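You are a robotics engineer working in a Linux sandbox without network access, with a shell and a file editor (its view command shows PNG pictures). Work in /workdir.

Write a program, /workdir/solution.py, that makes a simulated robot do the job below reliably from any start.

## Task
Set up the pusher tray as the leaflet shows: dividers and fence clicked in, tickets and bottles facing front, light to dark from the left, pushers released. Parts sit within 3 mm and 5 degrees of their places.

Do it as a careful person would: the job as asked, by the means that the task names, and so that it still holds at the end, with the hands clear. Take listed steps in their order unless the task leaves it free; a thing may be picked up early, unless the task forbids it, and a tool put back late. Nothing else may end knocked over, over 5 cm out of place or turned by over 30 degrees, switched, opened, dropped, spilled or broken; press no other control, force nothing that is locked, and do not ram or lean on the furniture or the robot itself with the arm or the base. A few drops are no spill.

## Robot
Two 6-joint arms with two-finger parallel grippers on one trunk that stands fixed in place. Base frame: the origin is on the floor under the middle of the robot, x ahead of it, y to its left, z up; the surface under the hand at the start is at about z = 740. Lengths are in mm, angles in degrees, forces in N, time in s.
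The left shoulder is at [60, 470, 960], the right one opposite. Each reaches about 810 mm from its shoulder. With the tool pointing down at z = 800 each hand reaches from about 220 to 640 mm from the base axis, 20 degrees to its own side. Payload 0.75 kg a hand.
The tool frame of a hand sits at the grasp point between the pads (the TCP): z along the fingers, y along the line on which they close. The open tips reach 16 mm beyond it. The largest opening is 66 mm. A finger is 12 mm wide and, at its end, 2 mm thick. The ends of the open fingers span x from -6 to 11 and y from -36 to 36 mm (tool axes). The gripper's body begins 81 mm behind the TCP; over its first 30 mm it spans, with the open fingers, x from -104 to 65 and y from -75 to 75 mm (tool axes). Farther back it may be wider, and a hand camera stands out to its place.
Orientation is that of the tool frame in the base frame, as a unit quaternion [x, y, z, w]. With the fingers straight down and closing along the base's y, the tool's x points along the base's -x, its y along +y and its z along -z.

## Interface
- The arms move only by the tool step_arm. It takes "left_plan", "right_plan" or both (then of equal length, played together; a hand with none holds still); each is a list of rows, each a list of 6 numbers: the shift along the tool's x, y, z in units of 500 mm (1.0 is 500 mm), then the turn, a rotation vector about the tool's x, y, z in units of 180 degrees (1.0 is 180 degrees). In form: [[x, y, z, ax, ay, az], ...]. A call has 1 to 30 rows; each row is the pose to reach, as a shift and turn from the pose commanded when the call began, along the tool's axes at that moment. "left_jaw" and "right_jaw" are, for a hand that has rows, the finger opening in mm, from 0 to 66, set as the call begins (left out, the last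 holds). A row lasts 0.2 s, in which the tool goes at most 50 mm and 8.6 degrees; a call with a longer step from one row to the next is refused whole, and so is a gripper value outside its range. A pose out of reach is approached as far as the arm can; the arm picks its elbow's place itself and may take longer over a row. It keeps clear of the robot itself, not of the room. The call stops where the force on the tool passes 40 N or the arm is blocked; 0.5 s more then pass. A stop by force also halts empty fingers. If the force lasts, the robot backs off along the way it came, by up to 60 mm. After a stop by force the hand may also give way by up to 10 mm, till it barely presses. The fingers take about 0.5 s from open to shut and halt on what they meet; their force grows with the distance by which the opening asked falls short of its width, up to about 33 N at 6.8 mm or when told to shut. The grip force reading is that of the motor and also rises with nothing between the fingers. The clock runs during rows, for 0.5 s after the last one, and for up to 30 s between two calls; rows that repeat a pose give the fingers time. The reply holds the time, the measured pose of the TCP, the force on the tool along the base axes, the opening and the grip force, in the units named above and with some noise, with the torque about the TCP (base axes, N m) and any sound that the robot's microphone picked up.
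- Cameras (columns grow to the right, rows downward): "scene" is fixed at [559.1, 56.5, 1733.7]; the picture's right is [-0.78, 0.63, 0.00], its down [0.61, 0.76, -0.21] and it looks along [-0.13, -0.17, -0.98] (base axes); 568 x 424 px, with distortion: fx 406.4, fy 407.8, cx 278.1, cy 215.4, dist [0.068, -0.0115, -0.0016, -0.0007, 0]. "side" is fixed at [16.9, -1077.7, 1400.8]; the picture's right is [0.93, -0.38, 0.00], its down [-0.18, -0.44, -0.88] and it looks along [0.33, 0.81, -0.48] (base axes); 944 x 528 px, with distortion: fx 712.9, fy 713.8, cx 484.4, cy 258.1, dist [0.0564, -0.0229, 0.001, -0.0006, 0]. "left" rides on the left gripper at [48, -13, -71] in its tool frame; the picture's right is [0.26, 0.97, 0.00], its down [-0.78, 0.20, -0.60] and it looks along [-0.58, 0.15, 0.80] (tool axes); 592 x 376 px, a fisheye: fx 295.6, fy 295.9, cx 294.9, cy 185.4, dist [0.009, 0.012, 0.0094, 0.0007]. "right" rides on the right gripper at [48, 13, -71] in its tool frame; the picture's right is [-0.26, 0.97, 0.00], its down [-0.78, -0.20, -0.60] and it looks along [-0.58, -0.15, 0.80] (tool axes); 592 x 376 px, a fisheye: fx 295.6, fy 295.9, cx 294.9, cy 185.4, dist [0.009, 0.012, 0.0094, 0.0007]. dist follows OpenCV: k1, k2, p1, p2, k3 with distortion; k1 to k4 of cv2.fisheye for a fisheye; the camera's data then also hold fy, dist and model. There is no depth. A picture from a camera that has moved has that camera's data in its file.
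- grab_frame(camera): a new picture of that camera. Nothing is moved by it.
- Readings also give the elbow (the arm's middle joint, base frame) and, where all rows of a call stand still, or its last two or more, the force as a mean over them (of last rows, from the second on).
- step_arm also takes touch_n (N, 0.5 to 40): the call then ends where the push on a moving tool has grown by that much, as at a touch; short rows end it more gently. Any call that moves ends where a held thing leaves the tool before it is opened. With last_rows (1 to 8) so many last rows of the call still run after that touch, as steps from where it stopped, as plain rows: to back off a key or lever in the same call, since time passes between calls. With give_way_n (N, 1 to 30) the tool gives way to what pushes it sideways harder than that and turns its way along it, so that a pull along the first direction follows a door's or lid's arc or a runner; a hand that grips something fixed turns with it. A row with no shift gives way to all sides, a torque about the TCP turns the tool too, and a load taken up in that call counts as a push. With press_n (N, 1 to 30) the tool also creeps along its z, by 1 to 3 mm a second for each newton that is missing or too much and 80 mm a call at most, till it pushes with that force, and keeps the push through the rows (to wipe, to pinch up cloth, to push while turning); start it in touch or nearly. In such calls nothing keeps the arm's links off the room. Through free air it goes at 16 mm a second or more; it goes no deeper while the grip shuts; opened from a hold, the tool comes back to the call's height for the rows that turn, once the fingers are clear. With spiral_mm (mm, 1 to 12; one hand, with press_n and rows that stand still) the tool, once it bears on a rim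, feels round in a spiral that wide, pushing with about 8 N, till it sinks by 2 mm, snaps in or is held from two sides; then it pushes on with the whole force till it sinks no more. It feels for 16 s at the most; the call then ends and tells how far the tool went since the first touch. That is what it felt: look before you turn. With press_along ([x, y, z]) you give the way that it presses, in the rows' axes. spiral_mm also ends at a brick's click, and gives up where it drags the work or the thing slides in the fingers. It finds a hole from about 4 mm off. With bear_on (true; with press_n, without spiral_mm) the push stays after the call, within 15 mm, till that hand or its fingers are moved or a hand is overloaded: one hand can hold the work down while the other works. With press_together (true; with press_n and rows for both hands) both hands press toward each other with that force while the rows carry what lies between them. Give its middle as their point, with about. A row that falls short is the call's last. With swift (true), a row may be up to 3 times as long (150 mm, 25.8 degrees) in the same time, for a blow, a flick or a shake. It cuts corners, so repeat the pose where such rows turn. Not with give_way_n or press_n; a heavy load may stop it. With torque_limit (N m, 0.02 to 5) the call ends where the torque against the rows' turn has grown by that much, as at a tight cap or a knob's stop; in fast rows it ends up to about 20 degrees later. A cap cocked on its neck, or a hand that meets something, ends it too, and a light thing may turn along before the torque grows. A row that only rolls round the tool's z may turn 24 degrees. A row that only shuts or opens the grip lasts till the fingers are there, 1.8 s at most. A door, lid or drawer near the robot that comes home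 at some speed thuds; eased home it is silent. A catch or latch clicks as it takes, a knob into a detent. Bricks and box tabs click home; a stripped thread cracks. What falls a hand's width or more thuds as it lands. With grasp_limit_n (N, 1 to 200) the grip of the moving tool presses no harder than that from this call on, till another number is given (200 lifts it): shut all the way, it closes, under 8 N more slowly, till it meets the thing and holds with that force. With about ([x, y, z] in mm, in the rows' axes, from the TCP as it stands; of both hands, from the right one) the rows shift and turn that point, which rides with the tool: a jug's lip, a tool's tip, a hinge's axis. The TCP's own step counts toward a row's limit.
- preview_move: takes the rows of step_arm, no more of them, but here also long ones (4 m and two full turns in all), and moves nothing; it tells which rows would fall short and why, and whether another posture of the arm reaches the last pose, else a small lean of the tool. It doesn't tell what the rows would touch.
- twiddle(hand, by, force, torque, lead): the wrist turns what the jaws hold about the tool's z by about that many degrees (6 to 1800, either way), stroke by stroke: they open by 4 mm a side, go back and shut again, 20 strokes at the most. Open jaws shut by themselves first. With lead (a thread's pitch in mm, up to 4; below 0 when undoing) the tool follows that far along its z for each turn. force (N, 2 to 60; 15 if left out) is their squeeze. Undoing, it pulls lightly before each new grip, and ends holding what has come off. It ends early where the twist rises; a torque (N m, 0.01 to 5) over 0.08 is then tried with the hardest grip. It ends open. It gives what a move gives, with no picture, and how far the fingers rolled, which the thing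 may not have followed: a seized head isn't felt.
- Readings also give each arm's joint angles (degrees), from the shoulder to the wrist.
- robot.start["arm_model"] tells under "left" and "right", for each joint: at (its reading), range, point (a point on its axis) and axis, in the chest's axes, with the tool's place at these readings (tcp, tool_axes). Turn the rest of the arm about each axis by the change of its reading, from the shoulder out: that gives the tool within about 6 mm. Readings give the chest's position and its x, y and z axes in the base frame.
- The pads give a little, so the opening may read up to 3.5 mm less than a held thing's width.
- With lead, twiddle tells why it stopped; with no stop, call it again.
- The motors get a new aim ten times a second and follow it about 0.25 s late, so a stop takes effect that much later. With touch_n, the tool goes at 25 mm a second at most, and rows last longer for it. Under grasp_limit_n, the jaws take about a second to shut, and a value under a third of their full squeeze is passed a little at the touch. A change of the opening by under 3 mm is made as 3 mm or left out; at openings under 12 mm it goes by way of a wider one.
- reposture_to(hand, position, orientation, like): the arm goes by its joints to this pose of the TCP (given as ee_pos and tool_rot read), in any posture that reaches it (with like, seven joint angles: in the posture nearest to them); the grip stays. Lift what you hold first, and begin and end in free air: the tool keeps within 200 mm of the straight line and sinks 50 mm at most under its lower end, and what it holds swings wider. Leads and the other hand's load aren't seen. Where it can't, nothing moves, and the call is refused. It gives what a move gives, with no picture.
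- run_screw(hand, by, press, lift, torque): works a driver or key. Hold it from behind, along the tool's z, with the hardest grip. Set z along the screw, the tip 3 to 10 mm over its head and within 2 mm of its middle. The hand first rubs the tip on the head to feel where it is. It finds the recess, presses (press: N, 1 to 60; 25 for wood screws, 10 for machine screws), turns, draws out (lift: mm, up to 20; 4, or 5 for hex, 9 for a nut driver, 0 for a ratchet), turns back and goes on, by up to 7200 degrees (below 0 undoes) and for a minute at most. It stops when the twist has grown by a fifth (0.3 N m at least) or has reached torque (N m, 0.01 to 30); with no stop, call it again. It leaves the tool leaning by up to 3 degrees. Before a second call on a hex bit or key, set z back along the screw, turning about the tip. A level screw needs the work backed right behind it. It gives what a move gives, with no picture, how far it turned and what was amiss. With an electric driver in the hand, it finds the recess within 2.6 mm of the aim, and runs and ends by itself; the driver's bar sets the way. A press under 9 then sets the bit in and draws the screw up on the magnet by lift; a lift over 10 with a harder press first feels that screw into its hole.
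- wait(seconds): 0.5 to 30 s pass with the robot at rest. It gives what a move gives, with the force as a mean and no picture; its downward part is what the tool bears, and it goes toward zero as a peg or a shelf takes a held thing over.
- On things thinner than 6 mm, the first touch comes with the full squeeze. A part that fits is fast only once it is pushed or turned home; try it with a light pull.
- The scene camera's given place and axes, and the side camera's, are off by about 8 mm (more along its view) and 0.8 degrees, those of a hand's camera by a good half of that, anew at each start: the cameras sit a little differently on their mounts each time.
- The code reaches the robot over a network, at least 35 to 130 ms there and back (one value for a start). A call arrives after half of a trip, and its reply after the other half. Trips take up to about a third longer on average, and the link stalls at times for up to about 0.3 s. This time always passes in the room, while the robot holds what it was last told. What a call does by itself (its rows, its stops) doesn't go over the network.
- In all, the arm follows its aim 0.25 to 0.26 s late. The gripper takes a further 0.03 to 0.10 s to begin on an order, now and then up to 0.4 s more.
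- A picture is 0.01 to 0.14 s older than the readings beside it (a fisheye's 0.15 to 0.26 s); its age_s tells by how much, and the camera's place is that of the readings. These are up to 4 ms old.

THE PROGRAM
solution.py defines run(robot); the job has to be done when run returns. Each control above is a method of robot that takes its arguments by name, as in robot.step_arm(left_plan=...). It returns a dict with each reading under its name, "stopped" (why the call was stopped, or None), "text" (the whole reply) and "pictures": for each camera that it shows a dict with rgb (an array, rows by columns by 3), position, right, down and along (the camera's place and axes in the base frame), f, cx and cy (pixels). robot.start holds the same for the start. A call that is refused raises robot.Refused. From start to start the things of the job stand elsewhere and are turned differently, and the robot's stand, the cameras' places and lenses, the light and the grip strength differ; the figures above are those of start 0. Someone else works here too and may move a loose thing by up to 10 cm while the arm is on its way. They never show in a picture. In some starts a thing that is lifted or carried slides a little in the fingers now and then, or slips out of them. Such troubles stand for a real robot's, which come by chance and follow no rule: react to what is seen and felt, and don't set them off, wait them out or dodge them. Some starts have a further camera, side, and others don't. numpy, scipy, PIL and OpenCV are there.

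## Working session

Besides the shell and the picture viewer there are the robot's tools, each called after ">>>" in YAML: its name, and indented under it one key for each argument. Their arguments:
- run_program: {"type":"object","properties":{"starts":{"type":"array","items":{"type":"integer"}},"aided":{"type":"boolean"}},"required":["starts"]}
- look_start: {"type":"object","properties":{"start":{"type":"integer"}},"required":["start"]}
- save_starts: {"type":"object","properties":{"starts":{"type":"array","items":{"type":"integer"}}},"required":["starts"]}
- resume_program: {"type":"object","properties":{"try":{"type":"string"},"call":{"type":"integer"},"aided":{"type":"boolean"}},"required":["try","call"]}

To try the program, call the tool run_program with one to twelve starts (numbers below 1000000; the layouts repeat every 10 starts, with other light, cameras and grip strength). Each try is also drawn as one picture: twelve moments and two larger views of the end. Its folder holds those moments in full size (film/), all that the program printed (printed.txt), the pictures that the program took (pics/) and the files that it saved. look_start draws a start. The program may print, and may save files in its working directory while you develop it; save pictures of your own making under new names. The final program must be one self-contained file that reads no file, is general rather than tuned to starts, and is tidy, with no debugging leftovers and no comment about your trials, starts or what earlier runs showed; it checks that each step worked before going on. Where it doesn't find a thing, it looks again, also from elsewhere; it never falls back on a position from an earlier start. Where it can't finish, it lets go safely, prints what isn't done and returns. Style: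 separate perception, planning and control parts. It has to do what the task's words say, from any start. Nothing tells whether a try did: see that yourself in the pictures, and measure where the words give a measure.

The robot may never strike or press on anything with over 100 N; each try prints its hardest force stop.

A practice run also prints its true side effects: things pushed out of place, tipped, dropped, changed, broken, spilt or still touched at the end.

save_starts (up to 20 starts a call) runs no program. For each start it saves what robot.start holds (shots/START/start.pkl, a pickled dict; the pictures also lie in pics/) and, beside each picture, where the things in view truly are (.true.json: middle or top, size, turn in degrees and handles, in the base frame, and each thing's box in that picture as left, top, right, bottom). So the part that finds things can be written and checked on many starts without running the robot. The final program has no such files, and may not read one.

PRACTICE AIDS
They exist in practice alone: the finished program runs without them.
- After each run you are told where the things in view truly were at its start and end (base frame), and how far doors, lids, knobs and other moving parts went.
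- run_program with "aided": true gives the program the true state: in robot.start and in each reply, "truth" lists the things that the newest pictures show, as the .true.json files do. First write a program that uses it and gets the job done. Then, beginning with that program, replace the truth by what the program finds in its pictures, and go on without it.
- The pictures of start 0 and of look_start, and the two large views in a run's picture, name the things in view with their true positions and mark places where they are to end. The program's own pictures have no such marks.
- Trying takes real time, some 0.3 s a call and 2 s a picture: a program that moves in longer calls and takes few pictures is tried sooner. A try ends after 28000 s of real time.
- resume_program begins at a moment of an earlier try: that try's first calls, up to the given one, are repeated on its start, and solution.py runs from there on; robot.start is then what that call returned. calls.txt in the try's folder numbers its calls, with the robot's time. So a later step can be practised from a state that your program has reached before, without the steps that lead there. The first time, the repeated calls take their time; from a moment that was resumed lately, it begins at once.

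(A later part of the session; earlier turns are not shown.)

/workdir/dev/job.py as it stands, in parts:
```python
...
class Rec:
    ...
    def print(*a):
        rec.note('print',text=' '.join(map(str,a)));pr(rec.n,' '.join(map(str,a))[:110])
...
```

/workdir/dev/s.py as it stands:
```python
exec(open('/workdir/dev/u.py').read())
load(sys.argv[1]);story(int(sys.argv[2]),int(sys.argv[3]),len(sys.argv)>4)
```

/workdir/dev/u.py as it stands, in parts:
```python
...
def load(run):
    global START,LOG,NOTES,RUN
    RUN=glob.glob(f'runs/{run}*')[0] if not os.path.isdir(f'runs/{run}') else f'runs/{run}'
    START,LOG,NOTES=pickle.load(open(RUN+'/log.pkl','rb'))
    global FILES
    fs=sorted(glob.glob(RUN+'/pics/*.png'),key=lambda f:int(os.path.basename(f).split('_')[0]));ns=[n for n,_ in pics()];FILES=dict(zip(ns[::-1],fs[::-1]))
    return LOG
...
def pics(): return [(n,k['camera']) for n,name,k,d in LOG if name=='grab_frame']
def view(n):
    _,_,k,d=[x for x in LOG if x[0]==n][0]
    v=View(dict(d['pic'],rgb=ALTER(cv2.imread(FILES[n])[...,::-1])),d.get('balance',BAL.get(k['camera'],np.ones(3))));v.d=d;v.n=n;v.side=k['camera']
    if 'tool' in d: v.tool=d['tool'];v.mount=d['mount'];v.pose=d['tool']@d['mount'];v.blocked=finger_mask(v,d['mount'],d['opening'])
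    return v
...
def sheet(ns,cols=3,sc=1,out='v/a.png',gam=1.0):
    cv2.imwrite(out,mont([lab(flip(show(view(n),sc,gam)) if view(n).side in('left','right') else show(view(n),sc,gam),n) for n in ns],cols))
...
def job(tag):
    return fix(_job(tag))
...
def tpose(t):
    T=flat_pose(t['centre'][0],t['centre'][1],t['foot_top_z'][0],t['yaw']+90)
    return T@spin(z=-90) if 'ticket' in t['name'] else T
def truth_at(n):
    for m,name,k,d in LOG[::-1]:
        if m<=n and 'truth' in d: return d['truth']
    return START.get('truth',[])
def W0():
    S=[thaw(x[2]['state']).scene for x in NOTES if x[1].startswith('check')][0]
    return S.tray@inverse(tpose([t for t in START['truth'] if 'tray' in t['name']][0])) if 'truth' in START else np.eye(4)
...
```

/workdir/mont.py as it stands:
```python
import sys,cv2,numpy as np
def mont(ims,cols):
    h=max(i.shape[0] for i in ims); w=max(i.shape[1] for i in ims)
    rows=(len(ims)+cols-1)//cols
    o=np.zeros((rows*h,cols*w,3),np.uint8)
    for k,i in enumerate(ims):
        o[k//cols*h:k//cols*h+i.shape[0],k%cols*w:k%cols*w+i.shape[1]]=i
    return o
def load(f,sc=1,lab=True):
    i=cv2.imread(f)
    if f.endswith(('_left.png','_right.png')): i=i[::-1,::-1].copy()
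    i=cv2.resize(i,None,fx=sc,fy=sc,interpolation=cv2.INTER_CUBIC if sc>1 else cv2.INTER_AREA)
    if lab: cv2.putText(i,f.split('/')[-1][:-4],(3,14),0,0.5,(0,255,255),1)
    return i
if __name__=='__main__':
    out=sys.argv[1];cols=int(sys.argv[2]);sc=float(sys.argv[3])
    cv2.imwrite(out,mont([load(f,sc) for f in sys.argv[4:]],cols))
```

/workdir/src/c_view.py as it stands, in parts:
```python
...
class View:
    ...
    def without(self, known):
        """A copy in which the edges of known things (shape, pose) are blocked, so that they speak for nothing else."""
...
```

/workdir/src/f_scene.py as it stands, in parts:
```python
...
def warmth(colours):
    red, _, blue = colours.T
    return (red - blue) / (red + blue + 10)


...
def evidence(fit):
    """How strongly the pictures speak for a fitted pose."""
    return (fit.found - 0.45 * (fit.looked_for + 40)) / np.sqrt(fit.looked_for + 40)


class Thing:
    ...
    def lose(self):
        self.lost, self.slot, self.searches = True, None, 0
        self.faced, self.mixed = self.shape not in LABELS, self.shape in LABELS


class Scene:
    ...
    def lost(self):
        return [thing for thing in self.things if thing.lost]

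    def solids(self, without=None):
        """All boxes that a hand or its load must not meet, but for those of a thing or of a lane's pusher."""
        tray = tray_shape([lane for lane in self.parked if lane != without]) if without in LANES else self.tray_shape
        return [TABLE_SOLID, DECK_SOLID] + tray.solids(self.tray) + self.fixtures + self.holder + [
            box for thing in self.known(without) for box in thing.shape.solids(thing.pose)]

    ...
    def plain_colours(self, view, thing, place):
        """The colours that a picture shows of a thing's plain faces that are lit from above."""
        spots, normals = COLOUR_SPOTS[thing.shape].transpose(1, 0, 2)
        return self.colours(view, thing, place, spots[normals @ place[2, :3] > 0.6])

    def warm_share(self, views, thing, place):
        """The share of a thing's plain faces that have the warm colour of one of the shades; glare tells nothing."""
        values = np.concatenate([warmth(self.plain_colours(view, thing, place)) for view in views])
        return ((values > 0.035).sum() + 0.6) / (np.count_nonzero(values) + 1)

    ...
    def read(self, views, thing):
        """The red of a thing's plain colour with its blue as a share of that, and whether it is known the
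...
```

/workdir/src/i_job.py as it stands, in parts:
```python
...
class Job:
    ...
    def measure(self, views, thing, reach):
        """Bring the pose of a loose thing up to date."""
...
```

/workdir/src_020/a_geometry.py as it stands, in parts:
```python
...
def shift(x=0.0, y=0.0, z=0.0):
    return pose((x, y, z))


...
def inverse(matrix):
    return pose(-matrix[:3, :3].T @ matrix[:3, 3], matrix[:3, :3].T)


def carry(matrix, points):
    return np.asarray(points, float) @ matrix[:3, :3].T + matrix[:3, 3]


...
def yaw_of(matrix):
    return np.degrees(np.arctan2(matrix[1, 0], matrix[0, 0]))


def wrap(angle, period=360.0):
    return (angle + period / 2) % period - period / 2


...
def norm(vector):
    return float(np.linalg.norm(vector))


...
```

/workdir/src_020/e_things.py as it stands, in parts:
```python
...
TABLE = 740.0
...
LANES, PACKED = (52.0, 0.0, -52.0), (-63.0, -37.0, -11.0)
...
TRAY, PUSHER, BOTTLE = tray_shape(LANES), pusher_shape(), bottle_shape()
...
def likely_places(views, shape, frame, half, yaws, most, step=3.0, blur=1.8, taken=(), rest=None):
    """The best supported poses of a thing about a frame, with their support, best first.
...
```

>>> run_program:
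  starts: [5066,5047,5058,5009,5042,5045,5069,5077,5017,116]
  aided: true

```text
start 5066: the program ran to its end; ended at 991 s after 608 calls; force stops 0; side effects: none; picture: runs/026_start5066/film.png
truly, at the start (base frame, mm): pusher tray middle [372.0, -61.0, 749.0], turned -99.0 degrees; ivory price ticket middle [258.0, 217.0, 766.0], turned -89.0 degrees; flat ivory foundation bottle middle [343.0, -220.0, 787.0], turned -63.0 degrees; flat ivory foundation bottle middle [423.0, -405.0, 787.0], turned -73.0 degrees; flat ivory foundation bottle middle [574.0, -331.0, 787.0], turned -111.0 degrees; tan price ticket middle [259.0, 147.0, 766.0], turned -89.0 degrees; flat tan foundation bottle middle [277.0, -334.0, 787.0], turned -115.0 degrees; flat tan foundation bottle middle [438.0, -231.0, 787.0], turned -87.0 degrees; flat tan foundation bottle middle [513.0, -381.0, 787.0], turned -121.0 degrees; cocoa price ticket middle [257.0, 287.0, 766.0], turned -89.0 degrees; flat cocoa foundation bottle middle [298.0, -415.0, 787.0], turned -99.0 degrees; flat cocoa foundation bottle middle [357.0, -298.0, 787.0], turned -73.0 degrees; flat cocoa foundation bottle middle [526.0, -232.0, 787.0], turned -129.0 degrees; lane divider middle [594.0, 273.0, 759.0], turned -67.0 degrees; lane divider middle [545.0, 205.0, 759.0], turned -90.0 degrees; lane divider middle [468.0, 149.0, 759.0], turned -87.0 degrees
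truly, at the end (base frame, mm): pusher tray middle [372.0, -61.0, 749.0], turned -99.0 degrees; ivory price ticket middle [282.0, 6.0, 767.0], turned -98.0 degrees; flat ivory foundation bottle middle [318.0, 1.0, 805.0], turned -98.0 degrees; flat ivory foundation bottle middle [369.0, -7.0, 805.0], turned -99.0 degrees; flat ivory foundation bottle middle [343.0, -3.0, 805.0], turned -98.0 degrees; tan price ticket middle [274.0, -46.0, 767.0], turned -99.0 degrees; flat tan foundation bottle middle [336.0, -54.0, 805.0], turned -99.0 degrees; flat tan foundation bottle middle [310.0, -50.0, 805.0], turned -98.0 degrees; flat tan foundation bottle middle [361.0, -61.0, 805.0], turned -99.0 degrees; cocoa price ticket middle [266.0, -97.0, 767.0], turned -98.0 degrees; flat cocoa foundation bottle middle [353.0, -112.0, 805.0], turned -98.0 degrees; flat cocoa foundation bottle middle [302.0, -104.0, 805.0], turned -98.0 degrees; flat cocoa foundation bottle middle [328.0, -108.0, 805.0], turned -98.0 degrees; lane divider middle [400.0, 14.0, 771.0], turned -99.0 degrees; lane divider middle [392.0, -37.0, 771.0], turned -99.0 degrees; lane divider middle [384.0, -89.0, 771.0], turned -99.0 degrees
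260 high cocoa ticket 14.6
267 high cocoa ticket 5.4
calls 608 cpu 126

start 5047: the program ran to its end; ended at 1292 s after 733 calls; force stops 0; side effects: none; picture: runs/026_start5047/film.png
truly, at the start (base frame, mm): pusher tray middle [469.0, -83.0, 749.0], turned -98.0 degrees; ivory price ticket middle [340.0, 211.0, 766.0], turned -80.0 degrees; flat ivory foundation bottle middle [301.0, -232.0, 787.0], turned -56.0 degrees; flat ivory foundation bottle middle [470.0, -401.0, 787.0], turned -74.0 degrees; flat ivory foundation bottle middle [564.0, -319.0, 787.0], turned -68.0 degrees; tan price ticket middle [352.0, 142.0, 766.0], turned -80.0 degrees; flat tan foundation bottle middle [367.0, -247.0, 787.0], turned -73.0 degrees; flat tan foundation bottle middle [445.0, -233.0, 787.0], turned -61.0 degrees; flat tan foundation bottle middle [558.0, -398.0, 787.0], turned -93.0 degrees; cocoa price ticket middle [328.0, 280.0, 766.0], turned -80.0 degrees; flat cocoa foundation bottle middle [360.0, -375.0, 787.0], turned -70.0 degrees; flat cocoa foundation bottle middle [491.0, -310.0, 787.0], turned -91.0 degrees; flat cocoa foundation bottle middle [501.0, -235.0, 787.0], turned -87.0 degrees; lane divider middle [564.0, 285.0, 759.0], turned -69.0 degrees; lane divider middle [573.0, 223.0, 759.0], turned -95.0 degrees; lane divider middle [504.0, 61.0, 759.0], turned -80.0 degrees
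truly, at the end (base frame, mm): pusher tray middle [469.0, -84.0, 749.0], turned -98.0 degrees; ivory price ticket middle [379.0, -18.0, 767.0], turned -98.0 degrees; flat ivory foundation bottle middle [415.0, -23.0, 805.0], turned -98.0 degrees; flat ivory foundation bottle middle [466.0, -32.0, 805.0], turned -98.0 degrees; flat ivory foundation bottle middle [440.0, -28.0, 805.0], turned -98.0 degrees; tan price ticket middle [371.0, -70.0, 767.0], turned -98.0 degrees; flat tan foundation bottle middle [459.0, -82.0, 805.0], turned -98.0 degrees; flat tan foundation bottle middle [408.0, -74.0, 805.0], turned -98.0 degrees; flat tan foundation bottle middle [433.0, -79.0, 805.0], turned -98.0 degrees; cocoa price ticket middle [364.0, -121.0, 767.0], turned -98.0 degrees; flat cocoa foundation bottle middle [452.0, -134.0, 805.0], turned -98.0 degrees; flat cocoa foundation bottle middle [426.0, -131.0, 805.0], turned -98.0 degrees; flat cocoa foundation bottle middle [400.0, -127.0, 805.0], turned -98.0 degrees; lane divider middle [497.0, -9.0, 771.0], turned -99.0 degrees; lane divider middle [490.0, -60.0, 771.0], turned -98.0 degrees; lane divider middle [475.0, -163.0, 771.0], turned -98.0 degrees
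81 Trouble: the right hand cannot reach [488.  58. 777.]
284 high ivory ticket 5.6
429 Trouble: the right arm was stopped: stopped in row 6 (right hand): the held thing left the tool; the commanded
444 find cocoa bottle (array([ 491., -240.,  786.]), 0, 1)
507 Trouble: the right arm was stopped: stopped in row 5 (right hand): the held thing left the tool; the commanded
520 find tan bottle (array([ 367., -335.,  763.]), 91, 40)
calls 733 cpu 198

start 5058: the program ran to its end; ended at 1231 s after 581 calls; force stops 0; side effects: none; picture: runs/026_start5058/film.png
truly, at the start (base frame, mm): pusher tray middle [447.0, -39.0, 749.0], turned -95.0 degrees; ivory price ticket middle [298.0, 194.0, 766.0], turned -83.0 degrees; flat ivory foundation bottle middle [345.0, -237.0, 787.0], turned -97.0 degrees; flat ivory foundation bottle middle [420.0, -399.0, 787.0], turned -93.0 degrees; flat ivory foundation bottle middle [549.0, -327.0, 787.0], turned -87.0 degrees; tan price ticket middle [307.0, 124.0, 766.0], turned -83.0 degrees; flat tan foundation bottle middle [282.0, -222.0, 787.0], turned -90.0 degrees; flat tan foundation bottle middle [405.0, -206.0, 787.0], turned -73.0 degrees; flat tan foundation bottle middle [472.0, -320.0, 787.0], turned -71.0 degrees; cocoa price ticket middle [290.0, 263.0, 766.0], turned -83.0 degrees; flat cocoa foundation bottle middle [302.0, -410.0, 787.0], turned -83.0 degrees; flat cocoa foundation bottle middle [341.0, -318.0, 787.0], turned -68.0 degrees; flat cocoa foundation bottle middle [464.0, -195.0, 787.0], turned -66.0 degrees; lane divider middle [480.0, 287.0, 759.0], turned -86.0 degrees; lane divider middle [537.0, 236.0, 759.0], turned -80.0 degrees; lane divider middle [476.0, 145.0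, 759.0], turned -95.0 degrees
truly, at the end (base frame, mm): pusher tray middle [447.0, -39.0, 749.0], turned -95.0 degrees; ivory price ticket middle [352.0, 22.0, 767.0], turned -95.0 degrees; flat ivory foundation bottle middle [392.0, 20.0, 805.0], turned -95.0 degrees; flat ivory foundation bottle middle [420.0, -399.0, 787.0], turned -93.0 degrees; flat ivory foundation bottle middle [588.0, -392.0, 762.0], turned 124.0 degrees; tan price ticket middle [349.0, -30.0, 767.0], turned -95.0 degrees; flat tan foundation bottle middle [282.0, -222.0, 787.0], turned -90.0 degrees; flat tan foundation bottle middle [388.0, -34.0, 805.0], turned -96.0 degrees; flat tan foundation bottle middle [472.0, -320.0, 787.0], turned -71.0 degrees; cocoa price ticket middle [344.0, -81.0, 767.0], turned -95.0 degrees; flat cocoa foundation bottle middle [302.0, -410.0, 787.0], turned -83.0 degrees; flat cocoa foundation bottle middle [383.0, -87.0, 805.0], turned -96.0 degrees; flat cocoa foundation bottle middle [486.0, -253.0, 762.0], turned 118.0 degrees; lane divider middle [471.0, 37.0, 771.0], turned -95.0 degrees; lane divider middle [466.0, -14.0, 771.0], turned -95.0 degrees; lane divider middle [461.0, -66.0, 771.0], turned -95.0 degrees
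404 Trouble: the right arm was stopped: stopped in row 5 (right hand): the held thing left the tool; the commanded
417 find cocoa bottle (array([ 490., -255.,  761.]), 90, 28)
471 Trouble: the right arm was stopped: stopped in row 4 (right hand): the held thing left the tool; the commanded
487 find ivory bottle LOST
498 find ivory bottle LOST
509 find ivory bottle LOST
509 Trouble: the ivory bottle cannot be found
522 find ivory bottle LOST
533 find ivory bottle LOST
544 find ivory bottle LOST
544 Trouble: the ivory bottle cannot be found
557 find ivory bottle LOST
568 find ivory bottle LOST
579 find ivory bottle LOST
579 Trouble: the ivory bottle cannot be found
581 Not done: ivory bottle 2, tan bottle 2, cocoa bottle 2, ivory bottle 3, tan bottle 3, cocoa bottle 3, release 
calls 581 cpu 397

start 5009: the program ran to its end; ended at 995 s after 619 calls; force stops 0; side effects: none; picture: runs/026_start5009/film.png
truly, at the start (base frame, mm): pusher tray middle [397.0, -43.0, 749.0], turned -89.0 degrees; ivory price ticket middle [301.0, 175.0, 766.0], turned -104.0 degrees; flat ivory foundation bottle middle [293.0, -212.0, 787.0], turned -87.0 degrees; flat ivory foundation bottle middle [408.0, -379.0, 787.0], turned -107.0 degrees; flat ivory foundation bottle middle [500.0, -312.0, 787.0], turned -115.0 degrees; tan price ticket middle [283.0, 107.0, 766.0], turned -104.0 degrees; flat tan foundation bottle middle [332.0, -314.0, 787.0], turned -102.0 degrees; flat tan foundation bottle middle [357.0, -209.0, 787.0], turned -87.0 degrees; flat tan foundation bottle middle [569.0, -364.0, 787.0], turned -73.0 degrees; cocoa price ticket middle [318.0, 243.0, 766.0], turned -104.0 degrees; flat cocoa foundation bottle middle [299.0, -408.0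, 787.0], turned -115.0 degrees; flat cocoa foundation bottle middle [418.0, -186.0, 787.0], turned -104.0 degrees; flat cocoa foundation bottle middle [414.0, -266.0, 787.0], turned -105.0 degrees; lane divider middle [495.0, 308.0, 759.0], turned -97.0 degrees; lane divider middle [571.0, 232.0, 759.0], turned -63.0 degrees; lane divider middle [505.0, 155.0, 759.0], turned -90.0 degrees
truly, at the end (base frame, mm): pusher tray middle [397.0, -43.0, 749.0], turned -89.0 degrees; ivory price ticket middle [296.0, 9.0, 767.0], turned -89.0 degrees; flat ivory foundation bottle middle [333.0, 7.0, 805.0], turned -89.0 degrees; flat ivory foundation bottle middle [385.0, 10.0, 805.0], turned -89.0 degrees; flat ivory foundation bottle middle [359.0, 8.0, 805.0], turned -89.0 degrees; tan price ticket middle [297.0, -43.0, 767.0], turned -89.0 degrees; flat tan foundation bottle middle [360.0, -43.0, 805.0], turned -89.0 degrees; flat tan foundation bottle middle [334.0, -43.0, 805.0], turned -89.0 degrees; flat tan foundation bottle middle [386.0, -45.0, 805.0], turned -89.0 degrees; cocoa price ticket middle [298.0, -95.0, 767.0], turned -89.0 degrees; flat cocoa foundation bottle middle [387.0, -97.0, 805.0], turned -89.0 degrees; flat cocoa foundation bottle middle [335.0, -97.0, 805.0], turned -89.0 degrees; flat cocoa foundation bottle middle [361.0, -94.0, 805.0], turned -89.0 degrees; lane divider middle [413.0, 35.0, 771.0], turned -90.0 degrees; lane divider middle [413.0, -17.0, 771.0], turned -89.0 degrees; lane divider middle [414.0, -69.0, 771.0], turned -90.0 degrees
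calls 619 cpu 132

start 5042: the program ran to its end; ended at 1100 s after 660 calls; force stops 0; side effects: none; picture: runs/026_start5042/film.png
truly, at the start (base frame, mm): pusher tray middle [441.0, -39.0, 749.0], turned -89.0 degrees; ivory price ticket middle [284.0, 122.0, 766.0], turned -88.0 degrees; flat ivory foundation bottle middle [343.0, -189.0, 787.0], turned -115.0 degrees; flat ivory foundation bottle middle [438.0, -403.0, 787.0], turned -74.0 degrees; flat ivory foundation bottle middle [597.0, -312.0, 787.0], turned -103.0 degrees; tan price ticket middle [287.0, 52.0, 766.0], turned -88.0 degrees; flat tan foundation bottle middle [306.0, -275.0, 787.0], turned -59.0 degrees; flat tan foundation bottle middle [402.0, -215.0, 787.0], turned -75.0 degrees; flat tan foundation bottle middle [476.0, -296.0, 787.0], turned -86.0 degrees; cocoa price ticket middle [281.0, 192.0, 766.0], turned -88.0 degrees; flat cocoa foundation bottle middle [281.0, -351.0, 787.0], turned -104.0 degrees; flat cocoa foundation bottle middle [400.0, -312.0, 787.0], turned -92.0 degrees; flat cocoa foundation bottle middle [529.0, -194.0, 787.0], turned -99.0 degrees; lane divider middle [516.0, 264.0, 759.0], turned -77.0 degrees; lane divider middle [560.0, 188.0, 759.0], turned -93.0 degrees; lane divider middle [496.0, 140.0, 759.0], turned -86.0 degrees
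truly, at the end (base frame, mm): pusher tray middle [441.0, -39.0, 749.0], turned -89.0 degrees; ivory price ticket middle [340.0, 12.0, 767.0], turned -89.0 degrees; flat ivory foundation bottle middle [377.0, 13.0, 805.0], turned -89.0 degrees; flat ivory foundation bottle middle [429.0, 12.0, 805.0], turned -89.0 degrees; flat ivory foundation bottle middle [403.0, 11.0, 805.0], turned -89.0 degrees; tan price ticket middle [342.0, -40.0, 767.0], turned -89.0 degrees; flat tan foundation bottle middle [404.0, -40.0, 805.0], turned -89.0 degrees; flat tan foundation bottle middle [378.0, -42.0, 805.0], turned -89.0 degrees; flat tan foundation bottle middle [430.0, -39.0, 805.0], turned -89.0 degrees; cocoa price ticket middle [342.0, -93.0, 767.0], turned -89.0 degrees; flat cocoa foundation bottle middle [431.0, -92.0, 805.0], turned -89.0 degrees; flat cocoa foundation bottle middle [405.0, -92.0, 805.0], turned -89.0 degrees; flat cocoa foundation bottle middle [379.0, -91.0, 805.0], turned -89.0 degrees; lane divider middle [456.0, 39.0, 771.0], turned -89.0 degrees; lane divider middle [457.0, -13.0, 771.0], turned -89.0 degrees; lane divider middle [458.0, -65.0, 771.0], turned -89.0 degrees
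436 Trouble: the right arm was stopped: stopped in row 6 (right hand): the held thing left the tool; the commanded
451 find ivory bottle (array([ 595., -306.,  786.]), 0, -10)
calls 660 cpu 149

start 5045: the program ran to its end; ended at 1073 s after 661 calls; force stops 0; side effects: none; picture: runs/026_start5045/film.png
truly, at the start (base frame, mm): pusher tray middle [406.0, -64.0, 749.0], turned -82.0 degrees; ivory price ticket middle [316.0, 162.0, 766.0], turned -97.0 degrees; flat ivory foundation bottle middle [333.0, -217.0, 787.0], turned -59.0 degrees; flat ivory foundation bottle middle [435.0, -412.0, 787.0], turned -80.0 degrees; flat ivory foundation bottle middle [473.0, -318.0, 787.0], turned -81.0 degrees; tan price ticket middle [308.0, 93.0, 766.0], turned -97.0 degrees; flat tan foundation bottle middle [347.0, -315.0, 787.0], turned -121.0 degrees; flat tan foundation bottle middle [430.0, -217.0, 787.0], turned -91.0 degrees; flat tan foundation bottle middle [494.0, -390.0, 787.0], turned -73.0 degrees; cocoa price ticket middle [324.0, 232.0, 766.0], turned -97.0 degrees; flat cocoa foundation bottle middle [276.0, -282.0, 787.0], turned -82.0 degrees; flat cocoa foundation bottle middle [408.0, -342.0, 787.0], turned -80.0 degrees; flat cocoa foundation bottle middle [484.0, -213.0, 787.0], turned -92.0 degrees; lane divider middle [561.0, 278.0, 759.0], turned -67.0 degrees; lane divider middle [542.0, 199.0, 759.0], turned -91.0 degrees; lane divider middle [540.0, 149.0, 759.0], turned -89.0 degrees
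truly, at the end (base frame, mm): pusher tray middle [406.0, -64.0, 749.0], turned -82.0 degrees; ivory price ticket middle [301.0, -27.0, 767.0], turned -82.0 degrees; flat ivory foundation bottle middle [337.0, -21.0, 805.0], turned -82.0 degrees; flat ivory foundation bottle middle [389.0, -14.0, 805.0], turned -82.0 degrees; flat ivory foundation bottle middle [363.0, -17.0, 805.0], turned -82.0 degrees; tan price ticket middle [308.0, -78.0, 767.0], turned -82.0 degrees; flat tan foundation bottle middle [370.0, -71.0, 805.0], turned -82.0 degrees; flat tan foundation bottle middle [344.0, -72.0, 805.0], turned -82.0 degrees; flat tan foundation bottle middle [396.0, -66.0, 805.0], turned -82.0 degrees; cocoa price ticket middle [315.0, -130.0, 767.0], turned -82.0 degrees; flat cocoa foundation bottle middle [378.0, -122.0, 805.0], turned -82.0 degrees; flat cocoa foundation bottle middle [403.0, -117.0, 805.0], turned -82.0 degrees; flat cocoa foundation bottle middle [352.0, -126.0, 805.0], turned -82.0 degrees; lane divider middle [412.0, 16.0, 771.0], turned -82.0 degrees; lane divider middle [419.0, -36.0, 771.0], turned -82.0 degrees; lane divider middle [427.0, -87.0, 771.0], turned -82.0 degrees
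343 high tan ticket 4.9
calls 661 cpu 130

start 5069: the program ran to its end; ended at 1018 s after 616 calls; force stops 0; side effects: none; picture: runs/026_start5069/film.png
truly, at the start (base frame, mm): pusher tray middle [397.0, -43.0, 749.0], turned -89.0 degrees; ivory price ticket middle [301.0, 175.0, 766.0], turned -104.0 degrees; flat ivory foundation bottle middle [293.0, -212.0, 787.0], turned -87.0 degrees; flat ivory foundation bottle middle [408.0, -379.0, 787.0], turned -107.0 degrees; flat ivory foundation bottle middle [500.0, -312.0, 787.0], turned -115.0 degrees; tan price ticket middle [283.0, 107.0, 766.0], turned -104.0 degrees; flat tan foundation bottle middle [332.0, -314.0, 787.0], turned -102.0 degrees; flat tan foundation bottle middle [357.0, -209.0, 787.0], turned -87.0 degrees; flat tan foundation bottle middle [569.0, -364.0, 787.0], turned -73.0 degrees; cocoa price ticket middle [318.0, 243.0, 766.0], turned -104.0 degrees; flat cocoa foundation bottle middle [299.0, -408.0, 787.0], turned -115.0 degrees; flat cocoa foundation bottle middle [418.0, -186.0, 787.0], turned -104.0 degrees; flat cocoa foundation bottle middle [414.0, -266.0, 787.0], turned -105.0 degrees; lane divider middle [495.0, 308.0, 759.0], turned -97.0 degrees; lane divider middle [571.0, 232.0, 759.0], turned -63.0 degrees; lane divider middle [505.0, 155.0, 759.0], turned -90.0 degrees
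truly, at the end (base frame, mm): pusher tray middle [397.0, -43.0, 749.0], turned -89.0 degrees; ivory price ticket middle [297.0, 9.0, 767.0], turned -89.0 degrees; flat ivory foundation bottle middle [333.0, 9.0, 805.0], turned -89.0 degrees; flat ivory foundation bottle middle [385.0, 10.0, 805.0], turned -89.0 degrees; flat ivory foundation bottle middle [359.0, 9.0, 805.0], turned -89.0 degrees; tan price ticket middle [298.0, -44.0, 767.0], turned -89.0 degrees; flat tan foundation bottle middle [360.0, -42.0, 805.0], turned -89.0 degrees; flat tan foundation bottle middle [334.0, -44.0, 805.0], turned -89.0 degrees; flat tan foundation bottle middle [386.0, -43.0, 805.0], turned -89.0 degrees; cocoa price ticket middle [298.0, -96.0, 767.0], turned -89.0 degrees; flat cocoa foundation bottle middle [387.0, -96.0, 805.0], turned -89.0 degrees; flat cocoa foundation bottle middle [335.0, -97.0, 805.0], turned -89.0 degrees; flat cocoa foundation bottle middle [361.0, -95.0, 805.0], turned -89.0 degrees; lane divider middle [413.0, 35.0, 771.0], turned -89.0 degrees; lane divider middle [413.0, -17.0, 771.0], turned -89.0 degrees; lane divider middle [414.0, -69.0, 771.0], turned -89.0 degrees
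calls 616 cpu 126

start 5077: the program ran to its end; ended at 1040 s after 643 calls; force stops 0; side effects: none; picture: runs/026_start5077/film.png
truly, at the start (base frame, mm): pusher tray middle [469.0, -83.0, 749.0], turned -98.0 degrees; ivory price ticket middle [340.0, 211.0, 766.0], turned -80.0 degrees; flat ivory foundation bottle middle [301.0, -232.0, 787.0], turned -56.0 degrees; flat ivory foundation bottle middle [470.0, -401.0, 787.0], turned -74.0 degrees; flat ivory foundation bottle middle [564.0, -319.0, 787.0], turned -68.0 degrees; tan price ticket middle [352.0, 142.0, 766.0], turned -80.0 degrees; flat tan foundation bottle middle [367.0, -247.0, 787.0], turned -73.0 degrees; flat tan foundation bottle middle [445.0, -233.0, 787.0], turned -61.0 degrees; flat tan foundation bottle middle [558.0, -398.0, 787.0], turned -93.0 degrees; cocoa price ticket middle [328.0, 280.0, 766.0], turned -80.0 degrees; flat cocoa foundation bottle middle [360.0, -375.0, 787.0], turned -70.0 degrees; flat cocoa foundation bottle middle [491.0, -310.0, 787.0], turned -91.0 degrees; flat cocoa foundation bottle middle [501.0, -235.0, 787.0], turned -87.0 degrees; lane divider middle [564.0, 285.0, 759.0], turned -69.0 degrees; lane divider middle [573.0, 223.0, 759.0], turned -95.0 degrees; lane divider middle [504.0, 61.0, 759.0], turned -80.0 degrees
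truly, at the end (base frame, mm): pusher tray middle [469.0, -84.0, 749.0], turned -98.0 degrees; ivory price ticket middle [379.0, -18.0, 767.0], turned -98.0 degrees; flat ivory foundation bottle middle [415.0, -23.0, 805.0], turned -98.0 degrees; flat ivory foundation bottle middle [466.0, -30.0, 805.0], turned -98.0 degrees; flat ivory foundation bottle middle [440.0, -28.0, 805.0], turned -98.0 degrees; tan price ticket middle [371.0, -69.0, 767.0], turned -98.0 degrees; flat tan foundation bottle middle [433.0, -79.0, 805.0], turned -98.0 degrees; flat tan foundation bottle middle [407.0, -74.0, 805.0], turned -98.0 degrees; flat tan foundation bottle middle [458.0, -84.0, 805.0], turned -98.0 degrees; cocoa price ticket middle [364.0, -121.0, 767.0], turned -98.0 degrees; flat cocoa foundation bottle middle [451.0, -133.0, 805.0], turned -98.0 degrees; flat cocoa foundation bottle middle [425.0, -131.0, 805.0], turned -98.0 degrees; flat cocoa foundation bottle middle [399.0, -128.0, 805.0], turned -98.0 degrees; lane divider middle [497.0, -9.0, 771.0], turned -98.0 degrees; lane divider middle [490.0, -60.0, 771.0], turned -98.0 degrees; lane divider middle [475.0, -163.0, 771.0], turned -98.0 degrees
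269 high ivory ticket 10.1
calls 643 cpu 133

start 5017: the program ran to its end; ended at 1120 s after 650 calls; force stops 0; side effects: none; picture: runs/026_start5017/film.png
truly, at the start (base frame, mm): pusher tray middle [469.0, -83.0, 749.0], turned -98.0 degrees; ivory price ticket middle [340.0, 211.0, 766.0], turned -80.0 degrees; flat ivory foundation bottle middle [301.0, -232.0, 787.0], turned -56.0 degrees; flat ivory foundation bottle middle [470.0, -401.0, 787.0], turned -74.0 degrees; flat ivory foundation bottle middle [564.0, -319.0, 787.0], turned -68.0 degrees; tan price ticket middle [352.0, 142.0, 766.0], turned -80.0 degrees; flat tan foundation bottle middle [367.0, -247.0, 787.0], turned -73.0 degrees; flat tan foundation bottle middle [445.0, -233.0, 787.0], turned -61.0 degrees; flat tan foundation bottle middle [558.0, -398.0, 787.0], turned -93.0 degrees; cocoa price ticket middle [328.0, 280.0, 766.0], turned -80.0 degrees; flat cocoa foundation bottle middle [360.0, -375.0, 787.0], turned -70.0 degrees; flat cocoa foundation bottle middle [491.0, -310.0, 787.0], turned -91.0 degrees; flat cocoa foundation bottle middle [501.0, -235.0, 787.0], turned -87.0 degrees; lane divider middle [564.0, 285.0, 759.0], turned -69.0 degrees; lane divider middle [573.0, 223.0, 759.0], turned -95.0 degrees; lane divider middle [504.0, 61.0, 759.0], turned -80.0 degrees
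truly, at the end (base frame, mm): pusher tray middle [469.0, -83.0, 749.0], turned -98.0 degrees; ivory price ticket middle [379.0, -18.0, 767.0], turned -98.0 degrees; flat ivory foundation bottle middle [415.0, -22.0, 805.0], turned -98.0 degrees; flat ivory foundation bottle middle [466.0, -32.0, 805.0], turned -98.0 degrees; flat ivory foundation bottle middle [441.0, -27.0, 805.0], turned -98.0 degrees; tan price ticket middle [371.0, -69.0, 767.0], turned -98.0 degrees; flat tan foundation bottle middle [433.0, -78.0, 805.0], turned -98.0 degrees; flat tan foundation bottle middle [407.0, -74.0, 805.0], turned -98.0 degrees; flat tan foundation bottle middle [459.0, -82.0, 805.0], turned -98.0 degrees; cocoa price ticket middle [364.0, -121.0, 767.0], turned -98.0 degrees; flat cocoa foundation bottle middle [451.0, -135.0, 805.0], turned -98.0 degrees; flat cocoa foundation bottle middle [425.0, -131.0, 805.0], turned -98.0 degrees; flat cocoa foundation bottle middle [400.0, -126.0, 805.0], turned -98.0 degrees; lane divider middle [497.0, -9.0, 771.0], turned -99.0 degrees; lane divider middle [490.0, -60.0, 771.0], turned -99.0 degrees; lane divider middle [475.0, -163.0, 771.0], turned -98.0 degrees
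81 Trouble: the right hand cannot reach [486.  58. 776.]
calls 650 cpu 135

start 116: the program ran to its end; ended at 972 s after 606 calls; force stops 0; side effects: none; picture: runs/026_start116/film.png
truly, at the start (base frame, mm): pusher tray middle [372.0, -61.0, 749.0], turned -99.0 degrees; ivory price ticket middle [258.0, 217.0, 766.0], turned -89.0 degrees; flat ivory foundation bottle middle [343.0, -220.0, 787.0], turned -63.0 degrees; flat ivory foundation bottle middle [423.0, -405.0, 787.0], turned -73.0 degrees; flat ivory foundation bottle middle [574.0, -331.0, 787.0], turned -111.0 degrees; tan price ticket middle [259.0, 147.0, 766.0], turned -89.0 degrees; flat tan foundation bottle middle [277.0, -334.0, 787.0], turned -115.0 degrees; flat tan foundation bottle middle [438.0, -231.0, 787.0], turned -87.0 degrees; flat tan foundation bottle middle [513.0, -381.0, 787.0], turned -121.0 degrees; cocoa price ticket middle [257.0, 287.0, 766.0], turned -89.0 degrees; flat cocoa foundation bottle middle [298.0, -415.0, 787.0], turned -99.0 degrees; flat cocoa foundation bottle middle [357.0, -298.0, 787.0], turned -73.0 degrees; flat cocoa foundation bottle middle [526.0, -232.0, 787.0], turned -129.0 degrees; lane divider middle [594.0, 273.0, 759.0], turned -67.0 degrees; lane divider middle [545.0, 205.0, 759.0], turned -90.0 degrees; lane divider middle [468.0, 149.0, 759.0], turned -87.0 degrees
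truly, at the end (base frame, mm): pusher tray middle [372.0, -61.0, 749.0], turned -99.0 degrees; ivory price ticket middle [281.0, 6.0, 767.0], turned -99.0 degrees; flat ivory foundation bottle middle [318.0, 2.0, 805.0], turned -99.0 degrees; flat ivory foundation bottle middle [369.0, -6.0, 805.0], turned -99.0 degrees; flat ivory foundation bottle middle [343.0, -5.0, 805.0], turned -99.0 degrees; tan price ticket middle [274.0, -45.0, 767.0], turned -99.0 degrees; flat tan foundation bottle middle [335.0, -57.0, 805.0], turned -99.0 degrees; flat tan foundation bottle middle [310.0, -52.0, 805.0], turned -99.0 degrees; flat tan foundation bottle middle [361.0, -61.0, 805.0], turned -99.0 degrees; cocoa price ticket middle [265.0, -97.0, 767.0], turned -99.0 degrees; flat cocoa foundation bottle middle [353.0, -111.0, 805.0], turned -99.0 degrees; flat cocoa foundation bottle middle [302.0, -103.0, 805.0], turned -99.0 degrees; flat cocoa foundation bottle middle [328.0, -107.0, 805.0], turned -99.0 degrees; lane divider middle [400.0, 14.0, 771.0], turned -99.0 degrees; lane divider middle [392.0, -37.0, 771.0], turned -99.0 degrees; lane divider middle [384.0, -89.0, 771.0], turned -99.0 degrees
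258 high cocoa ticket 10.1
calls 606 cpu 122
```

```bash
cd /workdir && cat > dev/n29.py <<'X'
exec(open('/workdir/dev/u.py').read())
for r in sorted(glob.glob(f'runs/{sys.argv[1]}_*')):
    load(os.path.basename(r));T=[d['truth'] for n,name,k,d in LOG if name=='grab_frame' and 'truth' in d and 'inspect' in d['stack']]
    if not T: continue
    T=max(T,key=len);tr=tpose([t for t in T if 'tray' in t['name']][0]);o={}
    for t in T:
        p=inverse(tr)@tpose(t);k=t['name'].split()[-1]
        if k=='bottle': e=(min(p[0,3]-np.array(PACKED),key=abs),min(p[1,3]-np.array(LANES),key=abs),wrap(yaw_of(p)))
        elif k=='ticket': e=(p[0,3]+99.3,min(p[1,3]-np.array(LANES),key=abs),wrap(yaw_of(p)+90))
        elif k=='divider': e=(p[0,3]-17,min(p[1,3]-np.array((78,26,-26,-78)),key=abs),wrap(2*yaw_of(p))/2)
        else: continue
        o.setdefault(k,[]).append(e)
    print(r[9:],*[(k[:3],len(v),np.abs(v).max(0).round(1).tolist()) for k,v in o.items()])
X
python3 dev/n29.py 026; python3 dev/s.py 026_start5047 70 100 | cut -c1-170
```

```text
start116 ('tic', 3, [1.1, 0.5, 0.0]) ('bot', 9, [0.7, 1.9, 0.0]) ('div', 3, [1.1, 0.8, 0.0])
start5009 ('tic', 3, [0.8, 1.8, 0.0]) ('bot', 9, [0.1, 1.8, 0.0]) ('div', 3, [0.5, 0.3, 1.0])
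start5017 ('tic', 3, [1.1, 0.2, 0.0]) ('bot', 9, [1.5, 2.0, 0.0]) ('div', 3, [0.6, 0.8, 1.0])
start5042 ('tic', 3, [0.8, 0.8, 0.0]) ('bot', 9, [0.1, 1.9, 0.0]) ('div', 3, [0.6, 0.3, 0.0])
start5045 ('tic', 3, [0.5, 0.7, 0.0]) ('bot', 9, [1.2, 1.9, 0.0]) ('div', 3, [0.6, 0.4, 0.0])
start5047 ('tic', 3, [1.0, 0.8, 0.0]) ('bot', 9, [1.2, 1.4, 0.0]) ('div', 3, [0.5, 0.7, 1.0])
start5066 ('tic', 3, [0.2, 0.5, 1.0]) ('bot', 9, [0.9, 1.7, 1.0]) ('div', 3, [1.1, 0.8, 0.0])
start5069 ('tic', 3, [0.6, 1.7, 0.0]) ('bot', 9, [0.1, 1.6, 0.0]) ('div', 3, [0.5, 0.3, 0.0])
start5077 ('tic', 3, [1.0, 1.2, 0.0]) ('bot', 9, [1.0, 1.5, 0.0]) ('div', 3, [0.5, 0.7, 0.0])
75 PICK right divider -> divider 4 p45 h180 495.9 58.0 740.0
77    divider measure 0.90/99 | d -2.1 -1.6 0.7 -0.1 -0.0 -0.3 | err 0.7 -1.9 0.7 -0.1 -0.0 0.7
80    divider measure 0.67/172 | d -0.0 0.5 0.1 0.1 0.0 -0.4 | err 0.7 -1.4 0.8 0.1 0.0 0.3
81 PRINT Trouble: the right hand cannot reach [488.  58. 777.]
96    tray measure_tray 0.88/572 | d -0.8 -0.2 0.1 -0.1 0.2 0.1 | err -0.8 -0.2 0.1 -0.1 0.2 0.1
96 PICK right divider -> divider 4 p45 h180 497.8 59.4 740.8
99    divider measure 0.79/102 | d 0.7 -0.4 0.3 -0.2 -0.0 0.3 | err 1.4 -1.8 1.1 -0.1 0.0 0.6
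```

```bash
cd /workdir && cat > dev/n30.py <<'X'
exec(open('/workdir/dev/u.py').read())
load('026_start5058');W=W0();ns=[n for n,c in pics() if 471<n<=509]
print(ns);t=[t for t in truth_at(500)+truth_at(487) if 'ivory f' in t['name']];print(t[-1] if t else None)
sheet(ns[:6],3,.7)
X
python3 dev/n30.py
```

```text
[478, 480, 482, 485, 487, 490, 492, 494, 496, 498, 501, 503, 505, 507, 509]
{'name': 'flat ivory foundation bottle', 'centre': [588.0, -392.0, 762.0], 'size': [45.0, 26.0, 94.0], 'yaw': 124.0, 'tilt': 90, 'foot_top_z': [740.0, 785.0]}
```

View /workdir/v/a.png

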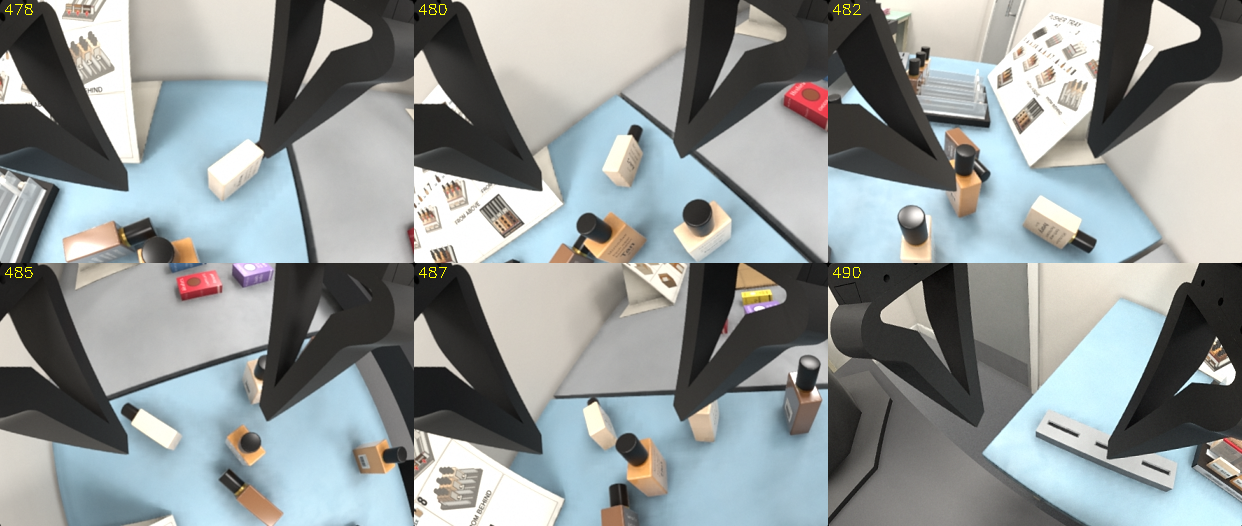

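```bash
cd /workdir && cat > dev/n30.py <<'X'
exec(open('/workdir/dev/u.py').read())
load('026_start5058');W=W0();j=job('recover 2');S=j.scene;th=S.lost()[0] if S.lost() else [h.load for h in j.hands if h.load][0];th.lose()
V=[view(n) for n in (478,480,482,485,487)];print(V[0].balance)
views=[v.without([(S.tray_shape,S.tray)]) for v in V];c=th.middle[:2]
for rest in BOTTLE.rests[1:]:
    for place,sup in likely_places(views,BOTTLE.whole,shift(*c,TABLE),(140,140),np.arange(-180,180,12),2,4.,2.2,S.solids()[1:],rest):
        f=S.measure(views,th,(5,5,4,8,8,6),12,place,True);print(carry(f.pose,BOTTLE.middle),round(sup,2),round(f.share,2),f.looked_for,round(evidence(f),2),round(S.warm_share(views,th,f.pose),2))
        if norm(carry(f.pose,BOTTLE.middle)[:2]-(588,-392))<20:
            for v in views: cs=S.plain_colours(v,th,f.pose);print('  ',np.median(cs,0) if len(cs) else '',np.sort(warmth(cs)))
X
python3 dev/n30.py
```

```text
[0.89 0.93 0.97]
[ 597.11 -391.72  754.88] 0.22 0.27 576 -4.88 0.36
   [180.41 199.28 206.7 ] [-0.16 -0.16 -0.16 -0.16  0.01  0.02  0.02  0.05]
   [216.17 212.76 198.59] [0.03 0.04 0.04 0.04 0.05 0.05 0.05 0.06]
   [215.   210.88 193.72] [0.02 0.03 0.03 0.04 0.06 0.06 0.06 0.06]
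   [192.23 207.54 209.62] [-0.16 -0.16 -0.16 -0.15  0.03  0.03  0.03  0.03]
   [158.96 177.28 188.78] [-0.17 -0.17 -0.17 -0.16 -0.01  0.01  0.03  0.09]
[ 441.5  -416.53  752.02] 0.19 0.05 248 -6.87 0.13
[ 590.44 -394.03  761.73] 0.35 0.74 571 5.87 0.62
   [250.97 250.97 250.97] [0. 0. 0. 0. 0. 0. 0. 0.]
   [250.97 250.97 232.08] [0.04 0.04 0.04 0.04 0.04 0.04 0.04 0.05]
   [250.97 250.97 234.56] [0.02 0.03 0.03 0.03 0.03 0.04 0.04 0.05]
   [250.97 250.97 235.52] [0.03 0.03 0.03 0.03 0.03 0.03 0.03 0.04]
   [250.97 250.97 223.01] [0.05 0.06 0.06 0.06 0.06 0.06 0.06 0.06]
[ 424.54 -432.05  763.53] 0.19 0.06 191 -6.05 0.04
```

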